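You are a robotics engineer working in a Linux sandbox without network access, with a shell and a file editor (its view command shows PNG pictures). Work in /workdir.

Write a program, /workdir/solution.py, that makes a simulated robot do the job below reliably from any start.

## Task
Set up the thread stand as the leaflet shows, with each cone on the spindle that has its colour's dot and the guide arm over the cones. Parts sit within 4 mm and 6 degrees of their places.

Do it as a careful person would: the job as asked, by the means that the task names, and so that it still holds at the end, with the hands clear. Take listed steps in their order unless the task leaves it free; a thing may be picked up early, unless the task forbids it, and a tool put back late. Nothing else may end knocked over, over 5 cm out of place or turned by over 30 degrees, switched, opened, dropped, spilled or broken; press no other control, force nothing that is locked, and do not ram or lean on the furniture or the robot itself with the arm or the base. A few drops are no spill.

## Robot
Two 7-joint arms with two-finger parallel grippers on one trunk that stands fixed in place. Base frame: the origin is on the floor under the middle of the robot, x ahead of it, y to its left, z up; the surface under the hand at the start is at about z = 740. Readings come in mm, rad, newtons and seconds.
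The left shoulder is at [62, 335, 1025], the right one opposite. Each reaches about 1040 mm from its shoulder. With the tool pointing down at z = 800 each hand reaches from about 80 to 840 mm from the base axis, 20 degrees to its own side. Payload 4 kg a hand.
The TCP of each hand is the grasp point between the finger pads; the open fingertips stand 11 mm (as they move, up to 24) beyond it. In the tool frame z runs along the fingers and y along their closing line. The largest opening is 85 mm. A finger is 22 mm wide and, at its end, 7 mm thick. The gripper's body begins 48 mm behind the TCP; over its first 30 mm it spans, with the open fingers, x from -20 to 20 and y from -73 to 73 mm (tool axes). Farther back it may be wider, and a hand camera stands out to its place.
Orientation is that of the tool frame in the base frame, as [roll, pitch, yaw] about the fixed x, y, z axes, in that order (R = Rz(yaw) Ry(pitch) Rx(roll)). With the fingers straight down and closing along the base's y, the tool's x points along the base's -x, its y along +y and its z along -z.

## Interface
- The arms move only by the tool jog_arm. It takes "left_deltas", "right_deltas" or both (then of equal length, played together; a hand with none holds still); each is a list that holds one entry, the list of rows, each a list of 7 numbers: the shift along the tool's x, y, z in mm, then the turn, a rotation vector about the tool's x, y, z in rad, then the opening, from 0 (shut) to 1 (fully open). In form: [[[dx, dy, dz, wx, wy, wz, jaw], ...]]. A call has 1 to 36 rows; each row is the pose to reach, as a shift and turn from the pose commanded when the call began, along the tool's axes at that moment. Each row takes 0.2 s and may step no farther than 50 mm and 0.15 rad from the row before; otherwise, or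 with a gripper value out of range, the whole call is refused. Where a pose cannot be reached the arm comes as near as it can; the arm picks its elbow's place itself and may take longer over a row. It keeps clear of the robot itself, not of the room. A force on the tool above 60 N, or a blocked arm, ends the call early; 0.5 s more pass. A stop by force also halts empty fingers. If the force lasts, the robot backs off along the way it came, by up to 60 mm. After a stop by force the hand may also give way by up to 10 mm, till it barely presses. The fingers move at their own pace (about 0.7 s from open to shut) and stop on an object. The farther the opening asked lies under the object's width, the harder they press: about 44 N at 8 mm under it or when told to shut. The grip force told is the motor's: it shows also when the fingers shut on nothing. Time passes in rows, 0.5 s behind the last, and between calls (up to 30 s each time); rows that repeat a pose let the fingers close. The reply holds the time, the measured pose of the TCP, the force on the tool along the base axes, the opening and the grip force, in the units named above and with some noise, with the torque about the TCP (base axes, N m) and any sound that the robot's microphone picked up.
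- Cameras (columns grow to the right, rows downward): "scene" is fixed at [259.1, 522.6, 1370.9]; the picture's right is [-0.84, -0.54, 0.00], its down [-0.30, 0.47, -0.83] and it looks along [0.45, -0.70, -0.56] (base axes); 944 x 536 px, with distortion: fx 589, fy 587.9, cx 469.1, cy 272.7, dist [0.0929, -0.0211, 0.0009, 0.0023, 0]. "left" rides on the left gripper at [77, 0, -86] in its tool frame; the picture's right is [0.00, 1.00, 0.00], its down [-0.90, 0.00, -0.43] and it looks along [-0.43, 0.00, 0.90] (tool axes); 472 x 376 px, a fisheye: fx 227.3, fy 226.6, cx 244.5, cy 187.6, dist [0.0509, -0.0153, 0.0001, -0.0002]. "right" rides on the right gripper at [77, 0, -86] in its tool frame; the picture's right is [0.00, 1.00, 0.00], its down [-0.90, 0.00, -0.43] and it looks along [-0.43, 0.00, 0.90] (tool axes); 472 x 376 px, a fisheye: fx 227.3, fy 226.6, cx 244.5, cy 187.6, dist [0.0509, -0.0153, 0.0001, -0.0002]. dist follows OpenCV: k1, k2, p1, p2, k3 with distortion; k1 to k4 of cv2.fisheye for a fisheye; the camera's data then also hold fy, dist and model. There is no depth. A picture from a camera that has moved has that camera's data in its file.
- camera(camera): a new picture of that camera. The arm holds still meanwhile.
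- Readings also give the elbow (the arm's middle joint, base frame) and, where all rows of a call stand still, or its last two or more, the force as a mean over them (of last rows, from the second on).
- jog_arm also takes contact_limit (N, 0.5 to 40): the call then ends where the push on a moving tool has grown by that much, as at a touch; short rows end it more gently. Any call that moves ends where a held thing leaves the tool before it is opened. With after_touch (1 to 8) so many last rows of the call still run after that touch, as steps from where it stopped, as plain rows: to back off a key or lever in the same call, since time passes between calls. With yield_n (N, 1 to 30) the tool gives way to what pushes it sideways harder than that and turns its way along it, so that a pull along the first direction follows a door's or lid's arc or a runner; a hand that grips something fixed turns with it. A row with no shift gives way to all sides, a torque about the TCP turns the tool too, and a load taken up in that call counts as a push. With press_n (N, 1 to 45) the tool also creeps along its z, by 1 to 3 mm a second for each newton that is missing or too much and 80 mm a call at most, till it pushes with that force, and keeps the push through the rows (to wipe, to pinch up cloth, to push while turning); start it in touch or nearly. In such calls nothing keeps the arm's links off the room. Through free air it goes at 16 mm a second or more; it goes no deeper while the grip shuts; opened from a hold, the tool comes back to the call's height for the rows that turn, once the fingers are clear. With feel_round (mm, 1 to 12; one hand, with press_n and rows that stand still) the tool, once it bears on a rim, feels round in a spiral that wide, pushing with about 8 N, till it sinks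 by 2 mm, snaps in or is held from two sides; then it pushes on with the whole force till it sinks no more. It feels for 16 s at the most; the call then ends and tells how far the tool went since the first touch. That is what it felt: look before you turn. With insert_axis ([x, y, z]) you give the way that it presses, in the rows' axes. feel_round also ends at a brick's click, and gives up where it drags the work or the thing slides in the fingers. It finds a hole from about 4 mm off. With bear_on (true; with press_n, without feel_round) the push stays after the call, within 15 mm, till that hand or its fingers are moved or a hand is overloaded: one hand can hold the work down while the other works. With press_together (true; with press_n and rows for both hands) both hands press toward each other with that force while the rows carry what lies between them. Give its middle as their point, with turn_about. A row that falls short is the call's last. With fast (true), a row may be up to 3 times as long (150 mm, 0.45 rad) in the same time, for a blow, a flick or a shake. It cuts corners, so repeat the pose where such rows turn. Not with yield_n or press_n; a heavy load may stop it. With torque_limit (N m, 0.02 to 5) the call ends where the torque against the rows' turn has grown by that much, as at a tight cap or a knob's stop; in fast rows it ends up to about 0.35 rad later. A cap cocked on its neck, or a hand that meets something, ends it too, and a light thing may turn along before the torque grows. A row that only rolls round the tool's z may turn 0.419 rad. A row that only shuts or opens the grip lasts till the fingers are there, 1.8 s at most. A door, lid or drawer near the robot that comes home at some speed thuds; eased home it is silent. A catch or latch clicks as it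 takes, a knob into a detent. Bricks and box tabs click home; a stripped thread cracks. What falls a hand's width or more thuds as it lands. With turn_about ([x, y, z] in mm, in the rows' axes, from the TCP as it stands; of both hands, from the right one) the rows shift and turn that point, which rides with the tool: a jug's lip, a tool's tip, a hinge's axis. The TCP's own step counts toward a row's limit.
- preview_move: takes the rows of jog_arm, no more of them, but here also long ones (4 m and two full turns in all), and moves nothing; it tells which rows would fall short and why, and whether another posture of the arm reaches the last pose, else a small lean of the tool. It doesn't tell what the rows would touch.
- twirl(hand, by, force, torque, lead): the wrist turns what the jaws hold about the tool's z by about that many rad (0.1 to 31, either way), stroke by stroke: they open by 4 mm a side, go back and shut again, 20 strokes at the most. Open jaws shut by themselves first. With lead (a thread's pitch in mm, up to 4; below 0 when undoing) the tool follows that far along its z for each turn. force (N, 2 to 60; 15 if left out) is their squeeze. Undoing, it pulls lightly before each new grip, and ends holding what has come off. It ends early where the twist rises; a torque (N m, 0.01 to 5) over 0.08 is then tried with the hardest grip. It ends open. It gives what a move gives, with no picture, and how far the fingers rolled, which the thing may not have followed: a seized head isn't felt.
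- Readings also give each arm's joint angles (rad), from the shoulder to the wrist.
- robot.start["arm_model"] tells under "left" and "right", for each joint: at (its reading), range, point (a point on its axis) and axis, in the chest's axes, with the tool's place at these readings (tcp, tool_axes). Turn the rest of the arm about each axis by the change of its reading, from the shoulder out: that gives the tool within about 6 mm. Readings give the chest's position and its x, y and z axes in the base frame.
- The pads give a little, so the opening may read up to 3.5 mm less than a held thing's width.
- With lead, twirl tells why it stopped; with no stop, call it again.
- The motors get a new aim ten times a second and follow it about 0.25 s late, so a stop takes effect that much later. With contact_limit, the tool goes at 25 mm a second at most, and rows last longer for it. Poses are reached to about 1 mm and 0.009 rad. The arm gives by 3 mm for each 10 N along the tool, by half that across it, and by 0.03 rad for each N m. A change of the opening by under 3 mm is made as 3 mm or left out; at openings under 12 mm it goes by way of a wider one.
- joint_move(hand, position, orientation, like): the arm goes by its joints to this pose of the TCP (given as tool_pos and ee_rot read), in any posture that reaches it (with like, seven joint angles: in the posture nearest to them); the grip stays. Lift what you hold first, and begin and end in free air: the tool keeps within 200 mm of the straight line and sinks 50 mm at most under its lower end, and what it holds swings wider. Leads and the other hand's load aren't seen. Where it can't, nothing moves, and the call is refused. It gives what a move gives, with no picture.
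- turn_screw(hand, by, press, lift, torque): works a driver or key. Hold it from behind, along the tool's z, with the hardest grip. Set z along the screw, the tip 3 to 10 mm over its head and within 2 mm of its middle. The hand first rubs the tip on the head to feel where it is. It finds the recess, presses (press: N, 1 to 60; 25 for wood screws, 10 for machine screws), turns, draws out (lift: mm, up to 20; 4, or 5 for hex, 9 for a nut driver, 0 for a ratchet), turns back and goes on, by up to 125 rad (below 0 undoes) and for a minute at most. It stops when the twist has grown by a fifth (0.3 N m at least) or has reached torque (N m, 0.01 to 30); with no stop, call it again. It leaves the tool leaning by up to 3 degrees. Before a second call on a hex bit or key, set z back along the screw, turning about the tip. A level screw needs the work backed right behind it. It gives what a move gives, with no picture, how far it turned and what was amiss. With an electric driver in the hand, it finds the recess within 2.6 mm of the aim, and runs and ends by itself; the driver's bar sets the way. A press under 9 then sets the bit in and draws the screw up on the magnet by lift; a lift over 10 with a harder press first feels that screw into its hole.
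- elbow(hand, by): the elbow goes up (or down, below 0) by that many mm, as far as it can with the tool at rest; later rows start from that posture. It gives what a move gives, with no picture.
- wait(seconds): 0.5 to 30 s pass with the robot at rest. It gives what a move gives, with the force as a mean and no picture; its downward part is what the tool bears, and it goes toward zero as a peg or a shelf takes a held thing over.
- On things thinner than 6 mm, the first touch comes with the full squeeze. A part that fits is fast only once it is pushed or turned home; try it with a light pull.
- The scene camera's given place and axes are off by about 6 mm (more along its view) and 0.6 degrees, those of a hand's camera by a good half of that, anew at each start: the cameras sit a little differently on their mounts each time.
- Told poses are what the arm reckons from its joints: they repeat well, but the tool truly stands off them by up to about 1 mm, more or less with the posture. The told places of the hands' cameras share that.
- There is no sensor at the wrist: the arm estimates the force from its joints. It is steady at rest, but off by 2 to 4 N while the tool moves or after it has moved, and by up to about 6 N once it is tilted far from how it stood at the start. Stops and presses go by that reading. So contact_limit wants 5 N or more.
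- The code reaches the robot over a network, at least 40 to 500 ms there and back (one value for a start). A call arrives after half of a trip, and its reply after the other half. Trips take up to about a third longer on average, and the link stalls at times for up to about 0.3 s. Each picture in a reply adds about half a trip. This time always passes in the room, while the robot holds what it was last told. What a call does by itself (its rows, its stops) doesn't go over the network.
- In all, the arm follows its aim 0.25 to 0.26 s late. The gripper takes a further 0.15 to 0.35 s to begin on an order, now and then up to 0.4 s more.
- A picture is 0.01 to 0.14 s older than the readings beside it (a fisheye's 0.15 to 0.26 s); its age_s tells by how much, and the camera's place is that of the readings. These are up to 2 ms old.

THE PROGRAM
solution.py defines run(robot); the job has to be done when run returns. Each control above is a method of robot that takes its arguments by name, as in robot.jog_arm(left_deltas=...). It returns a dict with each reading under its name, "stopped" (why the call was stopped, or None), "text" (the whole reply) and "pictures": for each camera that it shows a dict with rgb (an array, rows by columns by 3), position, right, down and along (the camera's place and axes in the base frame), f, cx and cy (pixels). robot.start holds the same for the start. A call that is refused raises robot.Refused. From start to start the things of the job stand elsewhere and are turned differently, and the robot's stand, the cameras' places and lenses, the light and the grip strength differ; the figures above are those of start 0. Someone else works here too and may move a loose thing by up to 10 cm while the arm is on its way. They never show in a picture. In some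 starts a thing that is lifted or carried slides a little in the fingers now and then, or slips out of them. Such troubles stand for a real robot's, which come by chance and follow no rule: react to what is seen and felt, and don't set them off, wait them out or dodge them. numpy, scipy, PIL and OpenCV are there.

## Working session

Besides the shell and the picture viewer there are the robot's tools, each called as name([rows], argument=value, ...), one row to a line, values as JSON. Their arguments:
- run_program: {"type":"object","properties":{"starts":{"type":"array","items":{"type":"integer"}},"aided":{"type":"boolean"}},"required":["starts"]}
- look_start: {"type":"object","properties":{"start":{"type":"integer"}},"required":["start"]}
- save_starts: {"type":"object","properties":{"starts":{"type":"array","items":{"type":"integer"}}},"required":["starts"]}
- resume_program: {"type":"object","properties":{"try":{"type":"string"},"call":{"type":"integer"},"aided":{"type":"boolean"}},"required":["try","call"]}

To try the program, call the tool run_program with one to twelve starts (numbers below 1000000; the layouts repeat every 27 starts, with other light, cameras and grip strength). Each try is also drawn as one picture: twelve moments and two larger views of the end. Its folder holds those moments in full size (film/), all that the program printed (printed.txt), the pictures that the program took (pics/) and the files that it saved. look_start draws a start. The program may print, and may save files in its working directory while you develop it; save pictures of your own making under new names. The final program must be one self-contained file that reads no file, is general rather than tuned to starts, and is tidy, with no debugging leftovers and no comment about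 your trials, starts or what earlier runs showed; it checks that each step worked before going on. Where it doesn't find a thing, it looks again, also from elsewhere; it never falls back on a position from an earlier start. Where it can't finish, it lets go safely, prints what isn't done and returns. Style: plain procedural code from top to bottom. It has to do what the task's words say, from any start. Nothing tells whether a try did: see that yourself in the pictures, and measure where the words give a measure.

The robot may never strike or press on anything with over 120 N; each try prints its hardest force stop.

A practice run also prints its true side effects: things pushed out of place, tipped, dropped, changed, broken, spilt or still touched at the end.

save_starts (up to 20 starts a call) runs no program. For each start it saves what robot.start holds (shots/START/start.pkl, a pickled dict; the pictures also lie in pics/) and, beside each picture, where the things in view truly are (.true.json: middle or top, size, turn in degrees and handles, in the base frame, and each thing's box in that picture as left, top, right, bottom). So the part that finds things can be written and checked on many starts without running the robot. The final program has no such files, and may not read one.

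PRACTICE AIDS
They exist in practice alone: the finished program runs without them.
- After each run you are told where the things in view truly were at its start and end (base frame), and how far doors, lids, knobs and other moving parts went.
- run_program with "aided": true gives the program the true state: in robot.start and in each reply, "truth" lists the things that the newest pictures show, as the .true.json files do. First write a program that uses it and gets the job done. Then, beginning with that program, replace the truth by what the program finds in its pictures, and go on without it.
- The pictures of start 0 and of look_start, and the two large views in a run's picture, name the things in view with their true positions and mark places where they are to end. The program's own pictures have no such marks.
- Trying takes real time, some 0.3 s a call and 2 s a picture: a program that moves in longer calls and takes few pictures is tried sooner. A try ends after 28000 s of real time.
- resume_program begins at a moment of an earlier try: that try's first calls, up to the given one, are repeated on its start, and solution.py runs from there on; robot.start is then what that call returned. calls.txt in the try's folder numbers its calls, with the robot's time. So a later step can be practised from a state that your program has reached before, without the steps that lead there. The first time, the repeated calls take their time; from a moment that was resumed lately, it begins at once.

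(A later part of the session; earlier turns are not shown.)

```bash
cd /workdir; cat p1_shapes.py p2_vision.py
```

```text
"""Sets up the thread stand: dishes, cone holders, cones, the mast, then the guide arm.

Lengths are in mm and angles in degrees. A thing is a dict with its kind, its origin p and its
axes R in the robot's base frame.
"""
import itertools

import cv2
import numpy as np
from scipy.spatial import ConvexHull
from scipy.spatial.transform import Rotation

# ---------------------------------------------------------------- shapes

TABLE = 740.0
UP = np.array([0.0, 0.0, 1.0])
HANDS = ("left", "right")
COLOURS = ("pink", "green", "yellow")
KIT = [("cone", colour, 1) for colour in COLOURS]
KIT += [("guide", "plain", 1), ("mast", "plain", 1), ("dish", "plain", 3), ("holder", "plain", 3)]

# The stand in its own frame: x along the row of spindles, y toward the socket, z from the table.
PLATE_TOP = 18.0
SPINDLE_X = (-85.33, 0.0, 85.33)
SPINDLE_Y = -14.0
SPINDLE_TOP = 88.0
DOT_Y = -53.2
SOCKET_Y = 48.0
SOCKET_TOP = 48.0
MAST_HALF = 100.0
BAR_Y = -62.0


def spin(axis, degrees):
    return Rotation.from_euler(axis, degrees, degrees=True).as_matrix()


def turned(vector):
    return Rotation.from_rotvec(vector, degrees=True).as_matrix()


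def turn_of(matrix):
    return Rotation.from_matrix(matrix).as_rotvec(degrees=True)


def angle_between(a, b):
    return float(np.degrees(np.arccos(np.clip(a @ b, -1.0, 1.0))))


def box(xs, ys, zs):
    return np.array([[x, y, z] for x in xs for y in ys for z in zs], float)


def lathe(profile, x=0.0, y=0.0, sides=32):
    """The corners of a round body from its (radius, height) pairs."""
    angles = np.linspace(0, 2 * np.pi, sides, endpoint=False)
    return np.array([[x + r * np.cos(a), y + r * np.sin(a), z] for r, z in profile for a in angles])


def planes_of(corners):
    return np.unique(ConvexHull(corners).equations.round(4), axis=0)


def hull_edges(corners, step, shade=0):
    """Points along the edges of a convex body, one row each.

    A row holds the point, the edge's direction, the outward direction, the normals of the two
    faces that meet there, and whether the picture gets lighter (1) or darker (-1) outward.
    """
    hull = ConvexHull(corners)
    rows = []
    for face, neighbours in enumerate(hull.neighbors):
        for other in neighbours[neighbours > face]:
            first, second = hull.equations[face, :3], hull.equations[other, :3]
            if first @ second > 0.9999:
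                continue
            a, b = corners[np.intersect1d(hull.simplices[face], hull.simplices[other])]
            length = np.linalg.norm(b - a)
            count = int(np.ceil(length / step))
            for share in (np.arange(count) + 0.5) / count:
                rows.append(np.r_[a + share * (b - a), (b - a) / length, first + second, first, second, shade])
    return np.array(rows)


def ring_mark(x, y, z, radius, shade, count=28):
    """A circle on a face that looks up z, in the rows of hull_edges."""
    rows = []
    for a in np.linspace(0, 2 * np.pi, count, endpoint=False):
        c, s = np.cos(a), np.sin(a)
        rows.append([x + radius * c, y + radius * s, z, -s, c, 0, c, s, 0, 0, 0, 1, 0, 0, 0, shade])
    return np.array(rows)


def polygon_mark(corners, z, shade, step=2.5):
    """A polygon, its corners counterclockwise, on a face that looks up z, in the rows of hull_edges."""
    rows = []
    for a, b in zip(np.array(corners, float), np.roll(corners, -1, 0)):
        length = np.linalg.norm(b - a)
        count, (c, s) = int(np.ceil(length / step)), (b - a) / length
        for share in (np.arange(count) + 0.5) / count:
            rows.append([*(a + share * (b - a)), z, c, s, 0, s, -c, 0, 0, 0, 1, 0, 0, 0, shade])
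    return np.array(rows)


def square(half, y=0.0):
    return [(-half, y - half), (half, y - half), (half, y + half), (-half, y + half)]


def make_shape(bodies, marks=(), outlined=None, step=2.5):
    """A shape of convex bodies; the first few (outlined) are those that stand out from the table."""
    edges = [hull_edges(body, step) for body in bodies[:outlined]]
    return {
        "bodies": bodies,
        "planes": [planes_of(body) for body in bodies],
        "outline": np.vstack(edges),
        "marks": np.vstack([np.zeros((0, 16)), *marks]),
        "skin": np.unique(np.vstack([hull_edges(body, 14.0)[:, :3] for body in bodies] + bodies).round(), axis=0),
        "radius": max(np.linalg.norm(body, axis=1).max() for body in bodies),
    }


def stand_shape():
    rim = [(3.0, 7.0), (2.1, 4.9), (0.0, 4.0), (3.0, 15.0), (2.1, 17.1), (0.0, PLATE_TOP)]
    plate = np.vstack([lathe(rim, x, y, 8) for x in (-125, 125) for y in (-63, 63)])
    socket = box((-12.2, 12.2), (SOCKET_Y - 12.2, SOCKET_Y + 12.2), (PLATE_TOP, SOCKET_TOP))
    pins = [lathe([(3, PLATE_TOP), (3, SPINDLE_TOP - 6), (1, SPINDLE_TOP)], x, SPINDLE_Y, 12) for x in SPINDLE_X]
    marks = [ring_mark(x, DOT_Y, PLATE_TOP, 6.6, 1, count=40) for x in SPINDLE_X]
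    marks += [polygon_mark(square(half, SOCKET_Y), SOCKET_TOP, shade) for half, shade in ((12.2, 0), (6.7, 1))]
    marks += [hull_edges(pin, 4.0, 1) for pin in pins]
    shape = make_shape([plate, socket] + pins, marks, outlined=1, step=4.0)
    shape["outline"] = shape["outline"][shape["outline"][:, 2] > 12]
    return shape


def guide_shape():
    near, far = BAR_Y + 8, BAR_Y - 8
    bar, stem, cap = box((-100, 100), (far, near), (0, 10)), box((-6, 6), (BAR_Y, 0), (0, 10)), box((-11, 11), (-11, 11), (0, 26))
    tee = [(-100, far), (100, far), (100, near), (6, near), (6, -11), (-6, -11), (-6, near), (-100, near)]
    eyelets = [ring_mark(x, BAR_Y, 10.2, 5.0, -1) for x in SPINDLE_X]
    return make_shape([bar, stem, cap], eyelets + [polygon_mark(tee, 10, 0, 4.0), polygon_mark(square(11), 26, 0, 1.5)])


SHAPES = {
    "stand": stand_shape(),
    "dish": make_shape(
        [lathe([(29, 0), (29, 11)], sides=64)],
        [ring_mark(0, 0, 11, 26.6, 1, count=48), ring_mark(0, 0, 1, 3.5, 0, count=20)],
    ),
    "holder": make_shape([lathe([(17.1, 0), (12.4, 42)])], [ring_mark(0, 0, 42, 3.4, 1, count=40)]),
    "cone": make_shape(
        [lathe([(21, 5), (26.5, 10), (18.6, 96.5), (11.5, 101.5)]), lathe([(19, 0), (10.7, 110)], sides=16)],
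        [ring_mark(0, 0, z, radius, shade) for z, radius, shade in ((110, 8.3, 1), (110, 10.7, 0), (101.5, 11.5, 0))],
        outlined=1,
    ),
    "mast": make_shape([box((-6, 6), (-6, 6), (-MAST_HALF, MAST_HALF))], step=2.0),
    "guide": guide_shape(),
}


def finger_tip(gap):
    """How far the fingertips stand beyond the TCP at an opening."""
    return float(np.interp(gap, [0, 12, 30, 45, 58, 72, 85], [24.3, 24.2, 23.3, 21.6, 19.2, 15.7, 11.2]))


def finger_bodies(gap):
    """The fingers, their links and the palm in the tool frame."""
    tip, half = finger_tip(gap), gap / 2
    bodies = [np.vstack([box((-14, 14), (-20, 20), (-49,)), box((-21, 21), (-42, 42), (-75, -95))])]
    for side in (-1, 1):
        pad = np.vstack([box((-11, 11), (half, half + 7.5), (tip,)), box((-11, 11), (half, half + 13), (tip - 6, tip - 40))])
        outer = np.vstack([box((-14, 14), (half + 1, half + 33), (tip - 44, tip - 55)), box((-14, 14), (56, 72), (-93,))])
        inner = np.vstack([box((-19.5, 19.5), (half + 1, half + 14), (tip - 39, tip - 48)), box((-19.5, 19.5), (6, 20), (-84,))])
        bodies += [body * [1, side, 1] for body in (pad, outer, inner)]
    return bodies


WRIST_BODIES = [
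    lathe([(30, -80), (41, -95), (47, -150), (52, -350)], sides=12),
    box((-59, -30), (-18, 18), (-82, -132)),
    box((64, 101), (-15, 15), (-81, -118)),
    box((35, 75), (-8, 8), (-100, -135)),
    box((35, 98), (-48, 48), (-135, -180)),
]
HAND_SHAPES = {}


def hand_shape(gap):
    key = int(round(gap))
    if key not in HAND_SHAPES:
        HAND_SHAPES[key] = make_shape(finger_bodies(key) + WRIST_BODIES, outlined=1, step=50.0)
    return HAND_SHAPES[key]


def make_thing(kind, p, R, tone="plain"):
    return {"kind": kind, "shape": SHAPES[kind], "p": np.array(p, float), "R": np.array(R, float), "tone": tone}


def to_world(thing, local):
    return thing["p"] + np.asarray(local, float) @ thing["R"].T


def to_local(thing, points):
    return (points - thing["p"]) @ thing["R"]


def distance_to(thing, points, horizon=60.0):
    """The least distance of some points from a thing; it errs on the short side."""
    local = to_local(thing, points)
    least = horizon
    for body, planes in zip(thing["shape"]["bodies"], thing["shape"]["planes"]):
        near = local[((local > body.min(0) - least) & (local < body.max(0) + least)).all(1)]
        if len(near):
            least = min(least, (near @ planes[:, :3].T + planes[:, 3]).max(1).min())
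    return least


def hidden_by(thing, eye, points, margin):
    """Which points a thing, grown by a margin, hides from the eye."""
    start, ways = to_local(thing, eye), (points - eye) @ thing["R"]
    hidden = np.zeros(len(points), bool)
    for planes in thing["shape"]["planes"]:
        room = margin - planes[:, :3] @ start - planes[:, 3]
        rate = ways @ planes[:, :3].T + 1e-9
        share = room / rate
        enter = np.where(rate < 0, share, 0.0).max(1)
        leave = np.where(rate > 0, share, 1.0).min(1)
        hidden |= np.maximum(enter, 0.0) < np.minimum(leave, 1.0)
    return hidden


# ---------------------------------------------------------------- pictures

# How each hand camera sits off its told place: a shift and a turn in the camera's axes.
MOUNTS = {hand: np.zeros(6) for hand in HANDS}
MOUNT_SLACK = np.array([4.0, 4.0, 5.0, 0.4, 0.4, 0.4])
VIEW_SLACK = np.array([0.5, 0.5, 0.5, 0.06, 0.06, 0.06])
SIDE_VIEW_SLACK = np.array([1.5, 1.5, 1.5, 0.25, 0.25, 0.25])
ON_TABLE = np.array([15.0, 15.0, 0.2, 0.02, 0.02, 10.0])
FIXED = np.full(6, 1e-3)
SEEN_ON_TABLE = np.array([6.0, 6.0, 0.7, 0.05, 0.05, 5.0])
SEEN_IN_HAND = np.array([3.0, 0.8, 3.0, 0.7, 3.0, 0.7])
SEEN_STAND = np.array([3.0, 3.0, 0.8, 0.08, 0.08, 1.0])
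SEEN_ON_STAND = np.array([1.0, 1.0, 2.0, 0.8, 0.8, 2.0])
SEEN_IN_SOCKET = np.array([0.6, 0.6, 0.3, 0.7, 0.7, 0.7])


def ramp(values, low, high):
    return np.clip((values - low) / (high - low), 0, 1).astype(np.float32)


def tone_maps(image):
    """For each pixel, how much it looks like wood, like each thread colour, or colourless."""
    logs = np.log(cv2.GaussianBlur(image, (0, 0), 0.6) + 10)
    red, blue = logs[..., 0] - logs[..., 1], logs[..., 2] - logs[..., 1]
    wood = (red > 0.25) & (red < 0.55) & (blue < -0.45) & (blue > -0.9)
    level = 115.0
    if wood.sum() > 3000:
        red = red - np.clip(np.median(red[wood]) - 0.39, -0.07, 0.07)
        blue = blue - np.clip(np.median(blue[wood]) + 0.63, -0.07, 0.07)
        level = float(np.median(image[..., 1][wood]))
    tinted = ramp(-red - 0.65 * blue - 0.1 * (image[..., 0] > 247), 0.14, 0.28)
    yellow = tinted * ramp(-blue + red, 0.6, 0.85)
    pink = ramp(red + blue, 0.22, 0.4)
    rest = (1 - tinted) * (1 - pink)
    warm = ramp(red - blue, 0.42, 0.66)
    return {
        "pink": pink,
        "green": tinted - yellow,
        "yellow": yellow,
        "wood": rest * warm * ramp(-red, -0.72, -0.6),
        "plain": rest * (1 - warm),
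        "light": image[..., 1] / level,
        "red": red,
        "blue": blue,
    }


def aim_view(view, own=0.0):
    """Sets a view's place from its told place, its camera's mount and its own small error."""
    off = MOUNTS[view["hand"]] + own
    position, axes = view["told"]
    view["p"], view["R"] = position + axes @ off[:3], axes @ turned(off[3:])


def make_view(picture, hand, tool, others=()):
    """A hand camera's picture with its lens, its colour maps and the mask of its free pixels."""
    axes = Rotation.from_matrix(np.column_stack([picture["right"], picture["down"], picture["along"]])).as_matrix()
    image = picture["rgb"].astype(np.float32)
    view = {
        "hand": hand,
        "image": image,
        "told": (np.array(picture["position"], float), axes),
        "focal": np.array([picture["f"], picture["fy"]]),
        "centre": np.array([picture["cx"], picture["cy"]]),
        "lens": np.array(picture["dist"], float),
        "maps": tone_maps(image),
        "others": list(others),
    }
    aim_view(view)
    free = (cv2.blur(image.max(2), (5, 5)) > 7).astype(np.uint8)
    free = cv2.erode(free, np.ones((7, 7), np.uint8), borderValue=0)
    fingers = np.zeros_like(free)
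    for body in finger_bodies(tool["gap"]):
        points = np.vstack([body, (body[:, None] + body[None]).reshape(-1, 3) / 2])
        pixels = project(view, to_world(tool, points))
        cv2.fillConvexPoly(fingers, cv2.convexHull(pixels.round().astype(np.int32)), 1)
    spread = 5 if MOUNTS[hand].any() else 21
    view["free"] = (free > cv2.dilate(fingers, np.ones((spread, spread), np.uint8))).astype(np.float32)
    return view


def project(view, points):
    local = (points - view["p"]) @ view["R"]
    across = np.hypot(local[..., 0], local[..., 1]) + 1e-9
    angle = np.arctan2(across, local[..., 2])
    k, square = view["lens"], np.minimum(angle, 1.4) ** 2
    bent = angle * (1 + square * (k[0] + square * (k[1] + square * (k[2] + square * k[3]))))
    return local[..., :2] * (bent / across)[..., None] * view["focal"] + view["centre"]


def pick(image, pixels, method=cv2.INTER_LINEAR):
    """An image's values at an array of pixels, 0 outside it."""
    if pixels.size == 0:
        return np.zeros(pixels.shape[:-1] + image.shape[2:], np.float32)
    grid = pixels.astype(np.float32).reshape(len(pixels), -1, 2)
    return cv2.remap(image, grid, None, method).reshape(pixels.shape[:-1] + image.shape[2:])


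def in_sight(view, points, blockers, margin=2.0):
    seen = pick(view["free"], project(view, points)) > 0.9
    for blocker in list(blockers) + view["others"]:
        if seen.any():
            seen[seen] = ~hidden_by(blocker, view["p"], points[seen], margin)
    return seen


def edges_in_view(view, thing, which, blockers):
    """The points of a thing's outline or marks that a view shows, with their outward normals in it."""
    rows = thing["shape"][which]
    toward = to_local(thing, view["p"]) - rows[:, :3]
    rows = rows[((toward * rows[:, 9:12]).sum(1) > 0) != ((toward * rows[:, 12:15]).sum(1) > 0)]
    points = to_world(thing, rows[:, :3])
    outward = rows[:, 6:9] @ thing["R"].T
    seen = in_sight(view, points, [b for b in blockers if b is not thing and b is not thing.get("was")])
    if which == "outline":
        behind = points + 0.6 * outward
        seen &= ~hidden_by(thing, view["p"], view["p"] + 2 * (behind - view["p"]), -0.1)
    elif len(thing["shape"]["bodies"]) > 1:
        seen &= ~hidden_by(thing, view["p"], points, -0.5)
    rows, points, outward = rows[seen], points[seen], outward[seen]
    pixels = project(view, points)
    along = project(view, points + 0.5 * rows[:, 3:6] @ thing["R"].T) - pixels
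    normals = along[:, ::-1] * [1, -1] / (np.linalg.norm(along, axis=1, keepdims=True) + 1e-9)
    normals *= np.sign((normals * (project(view, points + 0.5 * outward) - pixels)).sum(1))[:, None]
    return rows, pixels, normals


def rim_depth(thing, view):
    """How many pixels inside its outline a thing shows its colour: thread has a sheen at its rim."""
    return 8.0 * view["focal"][0] / np.linalg.norm(thing["p"] - view["p"]) if thing["kind"] == "cone" else 1.5


def match_edges(view, thing, which, blockers, reach):
    """Seeks each edge point along its normal. Returns the points, where they show, normals and weights."""
    rows, pixels, normals = edges_in_view(view, thing, which, blockers)
    steps = np.arange(-reach - 2, reach + 2.01, 0.5)
    line = pixels[:, None] + steps[:, None] * normals[:, None]
    aside = 0.7 * (normals[:, ::-1] * [1, -1])[:, None]
    colours = sum(pick(view["image"], line + side * aside, cv2.INTER_CUBIC) for side in (-1, 0, 1)) / 3
    change = colours[:, 2:] - colours[:, :-2]
    slope = np.linalg.norm(change, axis=2)
    inner = slope[:, 3:-3]
    strength = inner / (colours[:, 4:-4].mean(2) + 40)
    strength *= (inner >= slope[:, 2:-4]) & (inner >= slope[:, 4:-2]) & (pick(view["free"], line[:, 4:-4]) > 0.9)
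    if which == "outline":
        tone = pick(view["maps"][thing["tone"]], line)
        on_wood = pick(view["maps"]["wood"], line[:, -6:]).max(1, keepdims=True)
        inside = pick(view["maps"][thing["tone"]], line[:, 4:-4] - rim_depth(thing, view) * normals[:, None])
        strength *= (0.15 + np.maximum(tone[:, :-8], inside)) * (1.15 - tone[:, 8:] * (0.3 + 0.6 * on_wood))
    else:
        darkest = colours.min(2)
        strength *= (darkest[:, 5:-3] - darkest[:, 3:-5]) * rows[:, 15:] >= 0
    ranked = np.sqrt(strength) * np.exp(-0.5 * (steps[4:-4] / reach) ** 2)
    best, every = ranked.argmax(1), np.arange(len(rows))
    before, peak, after = (slope[every, best + k] for k in (2, 3, 4))
    offsets = steps[best + 4] + 0.25 * (after - before) / np.maximum(2 * peak - before - after, 1e-3)
    weights = ramp(strength[every, best], 0.03, 0.15)
    return rows[:, :3], pixels + np.clip(offsets, -reach, reach)[:, None] * normals, normals, weights


def refine(things, views, blockers=(), reaches=(5, 3, 2, 1.5), calibrate=False):
    """Fits the poses of things, and the small errors of the views, to the edges in the pictures.

    A thing's slack tells how far it may shift and turn, along the axes and about the origin of its
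    pivot. Afterwards it tells how many of its edge points are shown, and what share of them fit.
    """
    starts = [(t["p"].copy(), t["R"].copy(), t.get("pivot") or {"p": t["p"].copy(), "R": np.eye(3)}) for t in things]
    slack = [t.get("slack", ON_TABLE) for t in things] + [v.get("slack", VIEW_SLACK) for v in views]
    slack = np.concatenate(slack + [MOUNT_SLACK if calibrate else FIXED] * 2)
    state = np.zeros(len(slack))
    blocks = state.reshape(-1, 6)
    blockers = [b for b in blockers if not any(b is t or b is t.get("was") for t in things)] + list(things)

    def settle():
        for thing, (p, R, pivot), block in zip(things, starts, blocks):
            turn = turned(pivot["R"] @ block[3:])
            thing["p"], thing["R"] = pivot["p"] + pivot["R"] @ block[:3] + turn @ (p - pivot["p"]), turn @ R
        for view, block in zip(views, blocks[len(things):]):
            aim_view(view, block + blocks[HANDS.index(view["hand"]) - 2])

    settle()
    for reach in reaches:
        matches = []
        for i, thing in enumerate(things):
            for j, view in enumerate(views):
                found = [match_edges(view, thing, which, blockers, reach) for which in ("outline", "marks")]
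                matches.append((i, j, *(np.concatenate(column) for column in zip(*found))))
        for _ in range(4):
            matrix, vector = np.diag(slack ** -2.0), -state / slack ** 2
            tally = np.zeros((len(things), 2))
            for i, j, local, targets, normals, weights in matches:
                view, pivot = views[j], starts[i][2]
                points = to_world(things[i], local)
                pixels = project(view, points)
                errors = ((targets - pixels) * normals).sum(1)
                pull = np.stack([((project(view, points + 0.1 * e) - pixels) * normals).sum(1) * 10 for e in np.eye(3)], 1)
                of_thing = np.hstack([pull @ pivot["R"], np.radians(np.cross(points - pivot["p"], pull)) @ pivot["R"]])
                of_view = -np.hstack([pull @ view["R"], np.radians(np.cross(points - view["p"], pull)) @ view["R"]])
                rates = np.hstack([of_thing, of_view, of_view])
                firsts = (6 * i, 6 * (len(things) + j), len(state) - 12 + 6 * HANDS.index(view["hand"]))
                index = np.concatenate([np.arange(first, first + 6) for first in firsts])
                trust = weights / (1 + (errors / (0.3 * reach)) ** 2)
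                matrix[np.ix_(index, index)] += rates.T @ (rates * trust[:, None])
                vector[index] += rates.T @ (errors * trust)
                tally[i] += ((np.abs(errors) < 0.9) & (weights > 0.2)).sum(), len(errors)
            state += np.linalg.solve(matrix, vector)
            settle()
    for thing, (good, count) in zip(things, tally):
        thing.update(fit=good / max(count, 1), shown=int(count))
    if calibrate:
        for hand, block in zip(HANDS, blocks[-2:]):
            MOUNTS[hand] = MOUNTS[hand] + block


def best_fit(things, views, blockers):
    """Copies of some things that are fitted to the views, from farther off if the near fit is poor."""
    best, most = None, -1.0
    for reaches in ((3, 2, 1.5), (7, 4, 2.5, 1.5), (14, 9, 5, 3, 2, 1.5)):
        trials = [dict(thing, was=thing.get("was", thing)) for thing in things]
        refine(trials, views, blockers, reaches)
        merit = np.mean([trial["fit"] for trial in trials])
        if merit > most + 0.02:
            best, most = trials, merit
        if most > 0.88:
            break
    return best


# ---------------------------------------------------------------- finding things on the table

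CELL = 2.5
MAP_X = np.arange(230.0, 1100.0, CELL)
MAP_Y = np.arange(-780.0, 680.0, CELL)

# How each kind can rest: its tilt, the height of its origin, of its middle, and the yaws to try.
RESTS = {
    "stand": [(np.eye(3), 0.0, PLATE_TOP, range(0, 180, 4))],
    "dish": [(np.eye(3), 0.0, 7.0, [0])],
    "holder": [(np.eye(3), 0.0, 21.0, [0]), (spin("y", 96.4), 16.5, 15.0, range(0, 360, 20))],
    "cone": [(np.eye(3), 0.0, 50.0, [0]), (spin("y", 95.2), 27.3, 22.0, range(0, 360, 10))],
    "mast": [(spin("y", 90), 6.0, 8.0, range(0, 180, 3))],
    "guide": [(np.eye(3), 0.0, 7.0, range(0, 360, 4))],
}


def top_map(views, tone, height, xs=MAP_X, ys=MAP_Y):
    """The mean of a colour map over the views on a level plane, and which cells any view shows."""
    points = np.stack([*np.meshgrid(xs, ys, indexing="ij"), np.full((len(xs), len(ys)), TABLE + height)], -1)
    total, weights, most = (np.zeros(points.shape[:2], np.float32) for _ in range(3))
    for view in views:
        pixels, way = project(view, points), points - view["p"]
        steep = -way[..., 2] / np.linalg.norm(way, axis=2)
        weight = pick(view["free"], pixels) * (steep > 0.4) * (steep ** 3).astype(np.float32)
        values = pick(view["maps"][tone], pixels)
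        total += weight * values
        weights += weight
        most = np.maximum(most, values * (weight > 0.02))
    return total / (weights + 1e-4), weights > 0.02, most


def footprint(shape, R, size):
    """The cells that a shape covers from above, with its origin in the middle."""
    cover = np.zeros((2 * size + 1, 2 * size + 1), np.uint8)
    for body in shape["bodies"]:
        corners = ((body @ R.T)[:, 1::-1] / CELL + size) * 16
        cv2.fillConvexPoly(cover, cv2.convexHull(corners.round().astype(np.int32)), 1, shift=4)
    return cover


def likely_places(kind, tone, views, rest, count, near=None, radius=0.0):
    """Poses at which the kind's footprint matches the colour map best."""
    tilt, height, middle, yaws = rest
    shape, xs, ys = SHAPES[kind], MAP_X, MAP_Y
    if near is not None:
        xs, ys = (axis[np.abs(axis - c) < radius + shape["radius"] + 20] for axis, c in zip((xs, ys), near))
    if min(len(xs), len(ys)) < 4:
        return []
    values, seen, _ = top_map(views, tone, middle, xs, ys)
    values = np.where(seen, values, 0.4).astype(np.float32)
    size = int(shape["radius"] / CELL) + 8
    best, best_yaw = np.full(values.shape, -1.0), np.zeros(values.shape)
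    for yaw in yaws:
        cover = footprint(shape, spin("z", yaw) @ tilt, size)
        core = cv2.erode(cover, np.ones((2, 2), np.uint8))
        rim = cv2.dilate(cover, np.ones((11, 11), np.uint8)) - cv2.dilate(cover, np.ones((3, 3), np.uint8))
        score = cv2.filter2D(values, -1, (core / core.sum() - rim / rim.sum()).astype(np.float32))
        best_yaw[score > best] = yaw
        best = np.maximum(best, score)
    if near is not None:
        best[np.hypot(xs[:, None] - near[0], ys[None] - near[1]) > radius] = -1
    places = []
    while len(places) < count and best.max() > 0.25:
        i, j = np.unravel_index(best.argmax(), best.shape)
        places.append(make_thing(kind, [xs[i], ys[j], TABLE + height], spin("z", best_yaw[i, j]) @ tilt, tone))
        best[np.hypot(xs[:, None] - xs[i], ys[None] - ys[j]) < 30] = -1
    return places


def outline_score(thing, views, blockers=()):
    """The share of a thing's visible outline that has its colour inside and wood outside."""
    scores = []
    for view in views:
        _, pixels, normals = edges_in_view(view, thing, "outline", blockers)
        depth = rim_depth(thing, view)
        inside = np.maximum(*(pick(view["maps"][thing["tone"]], pixels - k * depth * normals) for k in (1, 1.7)))
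        outside = pick(view["maps"]["wood"], pixels + 2.0 * normals)
        scores.append(inside * outside)
    scores = np.concatenate(scores)
    return float(scores.sum() / (len(scores) + 8))


def tone_at(views, tone, points, blockers=()):
    """The median of a colour map at some points over the views that show them; nan if none does."""
    values = [pick(v["maps"][tone], project(v, points[in_sight(v, points, blockers)])) for v in views]
    values = np.concatenate(values)
    return float(np.median(values)) if len(values) else np.nan


def dot_tones(stand, views, blockers=()):
    """For each spindle, how much its dot shows of each thread colour."""
    hues = np.array([[0.85, 0.5], [-0.95, -0.3], [0.3, -0.95]])
    spots = [to_world(stand, lathe([(2.5, PLATE_TOP)], x, DOT_Y, 6)) for x in SPINDLE_X]
    seen = [[tone_at(views, "red", spot, blockers) - 0.03, tone_at(views, "blue", spot, blockers) + 0.08] for spot in spots]
    return np.nan_to_num(seen) @ hues.T


# Points well inside each kind, and the brightness of the colourless kinds against the wood's.
CORES = {
    "dish": lathe([(15, 6)], sides=8),
    "holder": lathe([(7, 38), (6, 21)], sides=6),
    "cone": lathe([(8, 30), (8, 55), (8, 80)], sides=4),
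    "mast": box((0,), (0,), range(-90, 91, 20)),
    "guide": box((-60, -40, -20, 0, 20, 40, 60), (BAR_Y,), (4,)),
}
BRIGHTNESS = {"dish": (0.45, 1.9), "holder": (1.0, 9.0), "mast": (0.65, 9.0), "guide": (0.0, 0.85)}


def core_of(thing):
    """Points that show a thing's own colour; the mast's sides mirror the table, so they lie high."""
    return to_world(thing, CORES[thing["kind"]]) + UP * {"mast": 5.5, "guide": 3.0}.get(thing["kind"], 0.0)


def vanished(thing, view, blockers):
    """Whether a view shows bare wood where a thing should be."""
    core = core_of(thing)
    seen = in_sight(view, core, [blocker for blocker in blockers if blocker is not thing], 5.0)
    return (pick(view["maps"]["wood"], project(view, core[seen])) > 0.6).sum() > 0.55 * len(core)


def find(kind, tone, views, blockers=(), count=1, near=None, radius=0.0):
    """The best matches for a kind of thing resting on the table, the best first."""
    found = []
    for rest in RESTS[kind]:
        for thing in likely_places(kind, tone, views, rest, count + 3, near, radius):
            if kind == "stand":
                other = dict(thing, R=thing["R"] @ spin("z", 180))
                thing = max((thing, other), key=lambda t: dot_tones(t, views).max(1).sum())
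            refine([thing], views, blockers, reaches=(8, 5, 3, 2))
            thing["score"] = outline_score(thing, views, blockers)
            low, high = BRIGHTNESS.get(kind, (None, None))
            if low is not None and not low < tone_at(views, "light", core_of(thing), blockers) < high:
                continue
            if thing["score"] > 0.55 and thing["fit"] > 0.5:
                found.append(thing)
    chosen = []
    for thing in sorted(found, key=lambda t: -t["score"] - t["fit"]):
        skin = to_world(thing, thing["shape"]["skin"])
        if all(distance_to(other, skin) > -2 and np.linalg.norm(other["p"] - thing["p"]) > 20 for other in chosen + list(blockers)):
            chosen.append(thing)
    return chosen[:count]
```

```bash
cd /workdir; cat p3_motion.py p4_survey.py
```

```text
# ---------------------------------------------------------------- the arms

UPPER_ARM, FOREARM, WRIST_TO_TCP = 421.0, 314.0, 309.5
LONGEST_REACH, MOST_BEND = 724.0, 111.0
CAMERA_AT = np.array([77.0, 0.0, -86.0])
BOWS = (0.0, 80.0, 160.0)
SIDE = {"left": 1.0, "right": -1.0}
PARKS = {hand: np.array([450.0, 450.0 * SIDE[hand], 1030.0]) for hand in HANDS}

# Per hand: the commanded pose with its unwound heading and opening, the shoulder, the load.
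ARMS = {}
# The newest readings, the things on the table and the height map of everything else.
WORLD = {}


class Trouble(Exception):
    """A step did not go as planned."""


def other_hand(hand):
    return "right" if hand == "left" else "left"


def wrapped(degrees):
    return (degrees + 180.0) % 360.0 - 180.0


def tool_axes(heading, lean):
    """The tool pointing down with its camera toward a heading, and leaning that way."""
    return spin("z", heading) @ spin("y", -lean) @ np.diag([1.0, -1.0, -1.0])


def heading_of(R):
    return float(np.degrees(np.arctan2(R[0, 1], -R[1, 1])))


def bearing(hand, p):
    way = p - ARMS[hand]["shoulder"]
    return float(np.degrees(np.arctan2(way[1], way[0])))


def pose_for(hand, p, R):
    """A pose with its heading unwound to the turn that the wrist can make there."""
    ahead = bearing(hand, p)
    return {"p": np.array(p, float), "R": R, "heading": ahead + wrapped(heading_of(R) - ahead)}


def shifted(pose, way):
    return {"p": pose["p"] + way, "R": pose["R"], "heading": pose["heading"]}


def measured(hand):
    """The hand as the newest readings tell it."""
    reply = WORLD["reply"]
    R = Rotation.from_euler("xyz", reply[hand + "_ee_rot"]).as_matrix()
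    heading, gap = ARMS[hand]["heading"], reply[hand + "_finger_gap"]
    return {
        "p": np.array(reply[hand + "_tool_pos"], float),
        "R": R,
        "heading": heading + wrapped(heading_of(R) - heading),
        "gap": gap,
        "shape": hand_shape(gap),
    }


def wake_up(robot):
    WORLD.update(reply=robot.start, loose=[], placed=[], unsure=[], failed=[], stand=None, heights=None, lost_at=None, in_doubt=False)
    WORLD["scene camera"] = np.array(robot.start["pictures"]["scene"]["position"])
    for hand in HANDS:
        shoulder = np.add(robot.start["chest position"], robot.start["arm_model"][hand]["point"][0]) * [1, 1, 0]
        shoulder[2] = robot.start["chest position"][2]
        heading = -180.0 * SIDE[hand] * np.sign(robot.start[hand + "_joint angles"][6])
        ARMS[hand] = {"heading": heading, "opening": 85.0, "shoulder": shoulder, "load": None}
        adopt_pose(hand)


def adopt_pose(hand):
    now = measured(hand)
    ARMS[hand].update(p=now["p"], R=now["R"], heading=now["heading"])


def rows_for(hand, poses, opening):
    """The rows of jog_arm that lead through some poses."""
    arm, rows, last = ARMS[hand], [], np.zeros(3)
    for pose in poses:
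        turn = Rotation.from_matrix(arm["R"].T @ pose["R"]).as_rotvec()
        size = np.linalg.norm(turn)
        if size > 1e-6:
            turn = min((turn, turn * (1 - 2 * np.pi / size)), key=lambda t: np.linalg.norm(t - last))
        rows.append([float(x) for x in (*(arm["R"].T @ (pose["p"] - arm["p"])), *turn, np.clip(opening / 85.0, 0, 1))])
        last = turn
    return rows


def follow(robot, hand, poses, opening=None, rest=1, **options):
    """Moves a hand through closely spaced poses. Returns why it was stopped, or None."""
    arm = ARMS[hand]
    if opening is not None:
        arm["opening"] = opening
    poses = list(poses) + [poses[-1]] * rest
    while poses:
        count = 1
        while count < min(36, len(poses)) and np.linalg.norm(turn_of(arm["R"].T @ poses[count]["R"])) < 120:
            count += 1
        batch, goal, poses = poses[:count], poses[count - 1], poses[count:]
        reply = WORLD["reply"] = robot.jog_arm(**{hand + "_deltas": [rows_for(hand, batch, arm["opening"])]}, **options)
        arm.update(p=goal["p"], R=goal["R"], heading=goal["heading"])
        off = np.linalg.norm(measured(hand)["p"] - goal["p"])
        if reply["stopped"] or "out of reach" in reply["text"] or off > 18.0:
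            adopt_pose(hand)
            if "on the row's line" in reply["text"]:
                arm["R"] = min(batch, key=lambda pose: np.linalg.norm(pose["p"] - arm["p"]))["R"]
            return reply["stopped"] or "the arm fell short"
        if off > 2.5 and not poses and "contact_limit" not in options:
            arm["p"] = measured(hand)["p"]
    return None


def sweep(a, b, step=42.0, turn=6.5, ease=True):
    """Closely spaced poses from a to b, turning about the vertical by the change of heading."""
    yaw = b["heading"] - a["heading"]
    rest = turn_of(a["R"].T @ spin("z", -yaw) @ b["R"])
    span = max(np.linalg.norm(b["p"] - a["p"]) / step, (abs(yaw) + 0.6 * np.linalg.norm(rest)) / turn, np.linalg.norm(rest) / turn)
    count = int(np.ceil(span * (1.25 if ease else 1.0) + (1.0 if ease and span > 0.1 else 1e-6)))
    shares = np.arange(1, count + 1) / count
    if ease:
        shares = 0.6 * shares + 0.2 * (1 - np.cos(np.pi * shares))
    return [
        {
            "p": a["p"] + s * (b["p"] - a["p"]),
            "R": spin("z", s * yaw) @ a["R"] @ turned(s * rest),
            "heading": a["heading"] + s * yaw,
        }
        for s in shares
    ]


def nudge(robot, hand, way, opening=None, rest=1, step=42.0, **options):
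    """A straight move by so many mm in the base frame."""
    arm = ARMS[hand]
    return follow(robot, hand, sweep(arm, shifted(arm, way), step, ease=not options), opening, rest, **options)


def settle_at(robot, hand, pose, point):
    """Corrects the commanded pose till a point of the tool frame is where a nearby pose has it."""
    arm = ARMS[hand]
    for attempt in range(4):
        now = measured(hand)
        way, turn = to_world(pose, point) - to_world(now, point), pose["R"] @ now["R"].T
        if np.linalg.norm(turn_of(turn)) < (0.7 if attempt else 0.3):
            turn = np.eye(3)
            if np.linalg.norm(way[:2]) < 0.4 and abs(way[2]) < 1.5:
                return
        R = turn @ arm["R"]
        goal = {"p": to_world(arm, point) + way - R @ point, "R": R, "heading": arm["heading"] + wrapped(heading_of(R) - arm["heading"])}
        insist(follow(robot, hand, sweep(arm, goal, 15.0, 3.0), rest=2))


def insist(stopped):
    if stopped:
        raise Trouble(stopped)


def set_opening(robot, hand, opening):
    return follow(robot, hand, [shifted(ARMS[hand], 0.0)], opening, rest=2)


def arm_at(hand, p, R):
    """For a tool pose: the way from shoulder to wrist, the forearm with the elbow up, and the elbow's axis."""
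    way = p - WRIST_TO_TCP * R[:, 2] - ARMS[hand]["shoulder"]
    length, level = np.linalg.norm(way), np.hypot(way[0], way[1])
    slope = np.arctan2(way[2], level) - np.arccos(np.clip((length ** 2 + FOREARM ** 2 - UPPER_ARM ** 2) / (2 * length * FOREARM), -1, 1))
    c, s = way[:2] / level
    return way, np.array([c * np.cos(slope), s * np.cos(slope), np.sin(slope)]), np.array([-s, c, 0.0])


def strain(hand, p, R):
    """How awkward a pose is for the arm with its elbow up: 0 is easy, inf is out of reach."""
    way, forearm, lateral = arm_at(hand, p, R)
    length, bend = np.linalg.norm(way), angle_between(forearm, R[:, 2])
    if not 270 < length < LONGEST_REACH or bend > MOST_BEND:
        return np.inf
    roll = abs(np.degrees(np.arctan2(R[:, 2] @ lateral, R[:, 2] @ np.cross(lateral, forearm))))
    twist = abs(np.degrees(np.arctan2(forearm @ R[:, 1], forearm @ R[:, 0])))
    swing = abs(wrapped(heading_of(R) - bearing(hand, p)))
    headroom = np.linalg.norm(ARMS[hand]["shoulder"] + way - FOREARM * forearm - WORLD["scene camera"])
    aside = np.linalg.norm(np.array([p, p - WRIST_TO_TCP * R[:, 2]])[:, :2] - PARKS[other_hand(hand)][:2], axis=1).min()
    if swing > 168 or headroom < 100 or aside < 210:
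        return np.inf
    excess = [(length - 690) / 25, (330 - length) / 30, (32 - bend) / 14, (bend - 95) / 12, (roll - 70) / 45]
    excess += [(twist - 130) / 20, (swing - 130) / 25, (200 - headroom) / 40, (300 - aside) / 50]
    return float((np.maximum(excess, 0) ** 2).sum() + (swing / 200) ** 2 + ((length - 520) / 350) ** 2)


def arm_line(hand, pose):
    """Points along the middle of an arm, from its shoulder to its fingers."""
    way, forearm, _ = arm_at(hand, pose["p"], pose["R"])
    shoulder = ARMS[hand]["shoulder"]
    joints = [shoulder, shoulder + way - FOREARM * forearm, shoulder + way, pose["p"] - 30.0 * pose["R"][:, 2]]
    return np.vstack([np.linspace(a, b, 8) for a, b in zip(joints, joints[1:])])


def arm_gap(hand, pose):
    """How near the middle lines of the two arms come when one hand has a pose."""
    other = other_hand(hand)
    return float(np.linalg.norm(arm_line(hand, pose)[:, None] - arm_line(other, ARMS[other]), axis=2).min())


def within_reach(hand, pose, least=0.0):
    """The pose, drawn toward the shoulder by so much, and farther if the arm is too short for it."""
    inward = np.cross(UP, arm_at(hand, pose["p"], pose["R"])[2])
    for back in least + np.arange(0.0, 160.0, 4.0):
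        way, forearm, _ = arm_at(hand, pose["p"] + back * inward, pose["R"])
        if np.linalg.norm(way) < LONGEST_REACH + 2 and angle_between(forearm, pose["R"][:, 2]) < MOST_BEND + 1:
            break
    return shifted(pose, back * inward)


def carried(pose, load):
    """The held thing as it stands when the tool has a pose."""
    return dict(load["thing"], p=to_world(pose, load["p"]), R=pose["R"] @ load["R"], was=load["thing"])


def hold_of(pose, thing):
    """A thing's pose in the frame of the tool."""
    return {"thing": thing.get("was", thing), "p": to_local(pose, thing["p"]), "R": pose["R"].T @ thing["R"]}


def tool_for(hand, load, p, R):
    """The tool pose that gives a held thing a pose."""
    axes = R @ load["R"].T
    return pose_for(hand, p - axes @ load["p"], axes)


def things_about():
    stand = WORLD["stand"]
    return WORLD["loose"] + WORLD["placed"] + ([stand] if stand else [])


def all_parts():
    return WORLD["loose"] + WORLD["placed"] + [arm["load"]["thing"] for arm in ARMS.values() if arm["load"]]


def hand_and_load(hand):
    now, load = measured(hand), ARMS[hand]["load"]
    return [now] + ([carried(now, load)] if load else [])


def obstacles_for(hand):
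    return things_about() + WORLD["unsure"] + hand_and_load(other_hand(hand))


def skin_of(body):
    return to_world(body, body["shape"]["skin"])


def gap_to(body, things, horizon=30.0):
    """The least distance of a hand or thing from some things."""
    skin, least = skin_of(body), horizon
    low, high = skin.min(0) - horizon, skin.max(0) + horizon
    for thing in things:
        points = skin_of(thing)
        if least > 0 and (points.max(0) > low).all() and (points.min(0) < high).all():
            least = distance_to(body, points, distance_to(thing, skin, least))
    return least


def clearance(body, obstacles, horizon=30.0):
    """The least distance of a hand or thing from some things and from what the height map holds."""
    if WORLD["heights"] is not None:
        skin = skin_of(body)
        i = np.clip((skin[:, 0] - MAP_X[0]) / CELL, 0, len(MAP_X) - 1).astype(int)
        j = np.clip((skin[:, 1] - MAP_Y[0]) / CELL, 0, len(MAP_Y) - 1).astype(int)
        heights = WORLD["heights"][i, j]
        horizon = min(horizon, np.where(heights > 0, skin[:, 2] - TABLE - heights + 10, horizon).min())
    return gap_to(body, obstacles, horizon)


def bodies_at(pose, opening, load):
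    return [dict(pose, shape=hand_shape(opening))] + ([carried(pose, load)] if load else [])


def room_at(pose, opening, load, obstacles):
    """The clearance of a hand and its load at a pose, the table included."""
    bodies = bodies_at(pose, opening, load)
    return min(min(skin_of(body)[:, 2].min() - TABLE, clearance(body, obstacles)) for body in bodies)


def keeps_apart(hand, poses, opening, load):
    """Whether a row of poses keeps a hand and its arm off the other arm, or at least takes them no nearer."""
    other, spare = hand_and_load(other_hand(hand)), []
    for pose in poses:
        gap = arm_gap(hand, pose)
        touch = min(gap_to(body, other) for body in bodies_at(pose, opening, load)) if gap < 330 else 30.0
        spare.append(min(gap - 150.0, touch - 25.0))
    return min(spare) >= min(spare[0] - 3.0, 0.0)


def bowed(hand, poses, bow):
    """Poses within reach, drawn toward the shoulder by up to so much in the middle of their row."""
    return [within_reach(hand, pose, bow * np.sin(np.pi * (k + 1) / len(poses))) for k, pose in enumerate(poses)]


def joined(poses):
    """The poses after the first, with more between them where a step is too long for a row."""
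    return [pose for a, b in zip(poses, poses[1:]) for pose in sweep(a, b, 47.0, 8.0, False)]


def route(hand, start, goal, opening, load, obstacles, margin=20.0, bow=0.0):
    """Poses that lead up, across and down to a goal, at the lowest height that is clear. None if none is.

    An empty hand crosses above the height of a cone, in case one has been moved into its way.
    """
    for rise in (0, 20, 40, 60, 85, 110, 140, 180, 230, 290):
        height = max(start["p"][2], goal["p"][2], TABLE if load else TABLE + 155.0) + rise
        first, last = (shifted(end, UP * (height - end["p"][2])) for end in (start, goal))
        checks = [within_reach(hand, first)] + bowed(hand, sweep(first, last, 22.0, 10.0, False), bow)
        if any(room_at(pose, opening, load, obstacles) < margin for pose in checks):
            continue
        up, down = (sweep(a, b) if abs(a["p"][2] - b["p"][2]) > 0.5 else [] for a, b in ((start, first), (last, goal)))
        for pose, drawn in zip(up + down, bowed(hand, up + down, 0.0)):
            if (drawn["p"] != pose["p"]).any() and room_at(drawn, opening, load, obstacles) < 4.0:
                return None
        path = joined([start] + bowed(hand, up, 0.0) + bowed(hand, sweep(first, last), bow) + bowed(hand, down, 0.0) + [goal])
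        return path if keeps_apart(hand, [start] + path, opening, load) else None
    return None


def feasible(robot, hand, poses):
    """Whether the arm, from its present posture, can follow a path."""
    keep = np.unique(np.linspace(0, len(poses) - 1, min(len(poses), 36)).round().astype(int))
    try:
        reply = robot.preview_move(**{hand + "_deltas": [rows_for(hand, [poses[k] for k in keep], ARMS[hand]["opening"])]})
    except robot.Refused:
        return False
    return "would fall short" not in reply["text"] or "would fall short: none" in reply["text"]


def travel(robot, hand, goal, opening=None, margin=20.0):
    """Takes a hand, with what it holds, to a pose by a way that is clear and within reach.

    Where there is none, a hand in free air first backs off along its fingers.
    """
    arm, obstacles = ARMS[hand], obstacles_for(hand)
    width = measured(hand)["gap"] if opening is None else opening
    for back, bow in itertools.product((0.0, 60.0, 120.0), BOWS):
        lead = sweep(arm, shifted(arm, -back * arm["R"][:, 2])) if back else []
        if any(room_at(pose, width, arm["load"], obstacles) < 15.0 for pose in lead):
            break
        path = route(hand, ([arm] + lead)[-1], goal, width, arm["load"], obstacles, margin, bow)
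        if path and keeps_apart(hand, [arm] + lead, width, arm["load"]) and feasible(robot, hand, lead + path):
            return insist(follow(robot, hand, lead + path, opening))
    raise Trouble(f"no clear way for the {hand} hand")


def photograph(robot, hand):
    picture = robot.camera(camera=hand)["pictures"][hand]
    return make_view(picture, hand, measured(hand), hand_and_load(other_hand(hand))[:1])


def park_pose(hand):
    return pose_for(hand, PARKS[hand], tool_axes(0, 0))


def park(robot, hand):
    """Takes a hand out of the way and gives its arm an easy posture. Returns whether it had to move."""
    arm, goal = ARMS[hand], park_pose(hand)
    away = np.linalg.norm(arm["p"] - goal["p"]) > 15 or np.linalg.norm(turn_of(arm["R"] @ goal["R"].T)) > 3
    if away:
        try:
            travel(robot, hand, goal, 85.0)
        except Trouble:
            if arm["p"][2] < TABLE + 280.0:
                raise
    joints = WORLD["reply"][hand + "_joint angles"]
    if joints[5] < 0.3 or abs(joints[2]) > 0.7 or abs(joints[4]) > 1.0 or np.linalg.norm(arm["p"] - goal["p"]) > 15:
        angles = Rotation.from_matrix(goal["R"]).as_euler("xyz")
        easy = [-0.18, 0.25, 0.0, 1.65, 0.0, 1.25, -0.18]
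        WORLD["reply"] = robot.joint_move(hand=hand, position=goal["p"].tolist(), orientation=angles.tolist(), like=easy)
        arm["heading"] = goal["heading"]
        adopt_pose(hand)
    return away


def make_room(robot, hand):
    """Parks the other hand, after this one if it is in the way."""
    try:
        park(robot, other_hand(hand))
    except Trouble:
        if ARMS[hand]["load"] is None:
            park(robot, hand)
        park(robot, other_hand(hand))


# ---------------------------------------------------------------- looking over the table


def photograph_from(robot, hand, options):
    """Takes a picture from the cheapest of some (cost, pose) that the hand gets to. None if it can't."""
    previews = 0
    for cost, pose in sorted(options, key=lambda option: option[0])[:40]:
        if cost > 7 or previews > 4 or room_at(pose, 85.0, None, obstacles_for(hand)) < 20:
            continue
        path = route(hand, ARMS[hand], pose, 85.0, None, obstacles_for(hand))
        previews += 1
        if path and feasible(robot, hand, path):
            follow(robot, hand, path, 85.0)
            return photograph(robot, hand)
    return None


def look_from(robot, hand, point, heading, height, leans=(10, 20, 0, 30)):
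    """Takes a picture of a point from above, with the camera toward a heading. None if it can't."""
    options = []
    inward = -spin("z", bearing(hand, point))[:, 0]
    for (rank, lean), back in itertools.product(enumerate(leans), (0, 40, 80, 120, 170)):
        R = tool_axes(heading, lean)
        eye, along = R @ CAMERA_AT, R @ [-0.5, 0.0, 0.87]
        p = point + along * (TABLE + height + eye[2] - point[2]) / along[2] - eye + back * inward
        options.append((strain(hand, p, R) + 0.2 * rank + back / 60, pose_for(hand, p, R)))
    return photograph_from(robot, hand, options)


def look_across(robot, hand, points, blockers, known):
    """Takes a slanting picture of some points, across the headings along which they were seen already."""
    options, centre = [], points.mean(0)
    for heading, dip, distance in itertools.product(range(0, 360, 15), (32, 42, 55), (230, 290, 370)):
        eye = centre - distance * spin("z", heading) @ spin("y", dip)[:, 0]
        poses = []
        for lean, askew in itertools.product((85 - dip, 100 - dip), (-25, 0, 25)):
            R = tool_axes(heading + askew, lean)
            poses.append((strain(hand, eye - R @ CAMERA_AT, R) + abs(askew) / 100, pose_for(hand, eye - R @ CAMERA_AT, R)))
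        cost, pose = min(poses, key=lambda option: option[0])
        apart = arm_gap(hand, pose)
        if cost < 5 and apart > 160:
            cost += max(220 - apart, 0) / 40
            cost += 8 * np.any([hidden_by(blocker, eye, points, 4.0) for blocker in blockers], 0).mean()
            cost += sum(2 * np.cos(np.radians(heading - other)) ** 2 for other in known)
            options.append((cost + (distance - 230) / 150 + (dip - 32) / 30, pose))
    return photograph_from(robot, hand, options)


def sweep_table(robot):
    """Pictures of the whole work area from both hands, which end parked."""
    views = []
    for hand in HANDS:
        for x, y, heading, lean in ((520, 340, -90, 0), (650, 380, 0, 18), (450, 450, 0, 0)):
            pose = pose_for(hand, [x, y * SIDE[hand], 1030.0], tool_axes(heading * SIDE[hand], lean))
            travel(robot, hand, pose, 85.0)
            views.append(photograph(robot, hand))
        park(robot, hand)
    for hand in HANDS:
        for x, y, heading, lean in ((640, 90, 0, 18), (400, 70, 0, 0)):
            pose = pose_for(hand, [x, y * SIDE[hand], 1030.0], tool_axes(heading * SIDE[hand], lean))
            travel(robot, hand, pose, 85.0)
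            views.append(photograph(robot, hand))
        park(robot, hand)
    return views


def calibrate(robot, views):
    """Finds the stand, and from all sides of it learns how the hand cameras sit on their mounts."""
    for view in views:
        view["slack"] = MOUNT_SLACK
    found = find("stand", "plain", views)
    if not found:
        raise Trouble("the stand is not to be seen")
    stand, close = found[0], []
    for hand in HANDS:
        centre = to_world(stand, [0, 0, PLATE_TOP])
        for turn, leans in ((70, (15, 5, 25)), (0, (25, 15, 35)), (-70, (15, 25, 5)), (-140, (0, -10, 10, -20))):
            close.append(look_from(robot, hand, centre, bearing(hand, centre) + turn * SIDE[hand], 190, leans))
        park(robot, hand)
    for view in views:
        del view["slack"]
    views += [view for view in close if view]
    refine([stand], views, reaches=(12, 8, 5, 3), calibrate=True)
    WORLD["stand"] = stand


def missed_parts():
    """The kind, tone and number of the parts whose place is not known."""
    counts = [(kind, tone, n - sum((t["kind"], t["tone"]) == (kind, tone) for t in all_parts())) for kind, tone, n in KIT]
    return [entry for entry in counts if entry[2] > 0]


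def find_parts(views, near=None):
    """Adds to the loose parts those that are still missed and that the views show."""
    for kind, tone, count in missed_parts():
        WORLD["loose"] += find(kind, tone, views, things_about(), count, near, 260.0)


def lose(thing):
    """Forgets where a thing is, and notes where to begin the search for it."""
    WORLD["lost_at"] = thing["p"]
    for group in ("loose", "placed"):
        WORLD[group] = [t for t in WORLD[group] if t is not thing]


def drop_vanished(view, blockers):
    for thing in [t for t in WORLD["loose"] if vanished(t, view, blockers)]:
        print(f"A {thing['kind']} is no longer where it was.")
        lose(thing)


def map_table(views):
    """Notes where the table is bare, and how high the other things on it may stand."""
    masked = []
    for view in views:
        cover = np.zeros(view["free"].shape, np.uint8)
        for thing in things_about() + view["others"]:
            for body in thing["shape"]["bodies"]:
                points = to_world(thing, body)
                if ((points - view["p"]) @ view["R"][:, 2]).min() > 0:
                    cv2.fillConvexPoly(cover, cv2.convexHull(project(view, points).round().astype(np.int32)), 1)
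        masked.append(dict(view, free=view["free"] * (1 - cv2.dilate(cover, np.ones((9, 9), np.uint8)))))
    _, seen, wood = top_map(masked, "wood", 0.0)
    covered = seen & (wood < 0.5) & (np.cumsum(wood > 0.5, 0) > 8)
    covered = cv2.morphologyEx(covered.astype(np.uint8), cv2.MORPH_OPEN, np.ones((5, 5), np.uint8))
    solid = cv2.morphologyEx(covered, cv2.MORPH_CLOSE, np.ones((21, 21), np.uint8))
    broad = cv2.morphologyEx(solid, cv2.MORPH_OPEN, np.ones((15, 45), np.uint8))
    leaning = np.zeros(broad.shape, np.float32)
    for i in range(1, len(leaning)):
        goes_on = (broad[i] > 0) | ((leaning[i - 1] > 0) & ((solid[i] > 0) | ~seen[i]))
        leaning[i] = goes_on * np.minimum(leaning[i - 1] + 1.9 * CELL, 300.0)
    _, labels = cv2.connectedComponents((leaning > 0).astype(np.uint8))
    leaning *= np.isin(labels, labels[MAP_X > 950])
    WORLD["heights"] = cv2.dilate(np.maximum(np.float32(60.0) * covered, leaning), np.ones((5, 5), np.uint8))
    WORLD["bare"] = (np.cumsum(wood > 0.5, 0) > 8) & (WORLD["heights"] == 0)


def survey(robot):
    """Calibrates the cameras and finds the stand, its parts and what else stands on the table."""
    views = [make_view(robot.start["pictures"][h], h, measured(h), [measured(other_hand(h))]) for h in HANDS]
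    views += sweep_table(robot)
    calibrate(robot, views)
    find_parts(views)
    refine(things_about(), views, calibrate=True)
    map_table(views)
    tones = dot_tones(WORLD["stand"], views, WORLD["loose"])
    order = max(itertools.permutations(range(3)), key=lambda order: tones[range(3), order].sum())
    WORLD["dots"] = [COLOURS[k] for k in order]


def views_of(robot, point, turns, height=200.0):
    """Pictures of a place from several sides, taken by the nearer hand."""
    hand = min(HANDS, key=lambda h: np.linalg.norm(ARMS[h]["shoulder"] - point))
    make_room(robot, hand)
    views = [look_from(robot, hand, point, bearing(hand, point) + turn * SIDE[hand], height) for turn in turns]
    return [view for view in views if view]


def search(robot):
    """Seeks the missed parts: first round the place where one was lost, then on the whole table."""
    near, views = WORLD["lost_at"], []
    if near is not None:
        near = np.r_[near[:2], TABLE]
        views = views_of(robot, near, (60, 0, -60))
        if views:
            find_parts(views, near)
    if missed_parts():
        views += sweep_table(robot) + views_of(robot, WORLD["stand"]["p"], (70, -70))
        for view in views:
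            drop_vanished(view, things_about())
        find_parts(views)
    WORLD["lost_at"] = None
    print("   found", [(t["kind"], *t["p"].round().tolist(), float(t["R"][2, 2].round(1)), round(t["score"], 2)) for t in WORLD["loose"][-1:]], missed_parts(), len(WORLD["spy"].log))  # dbg
```

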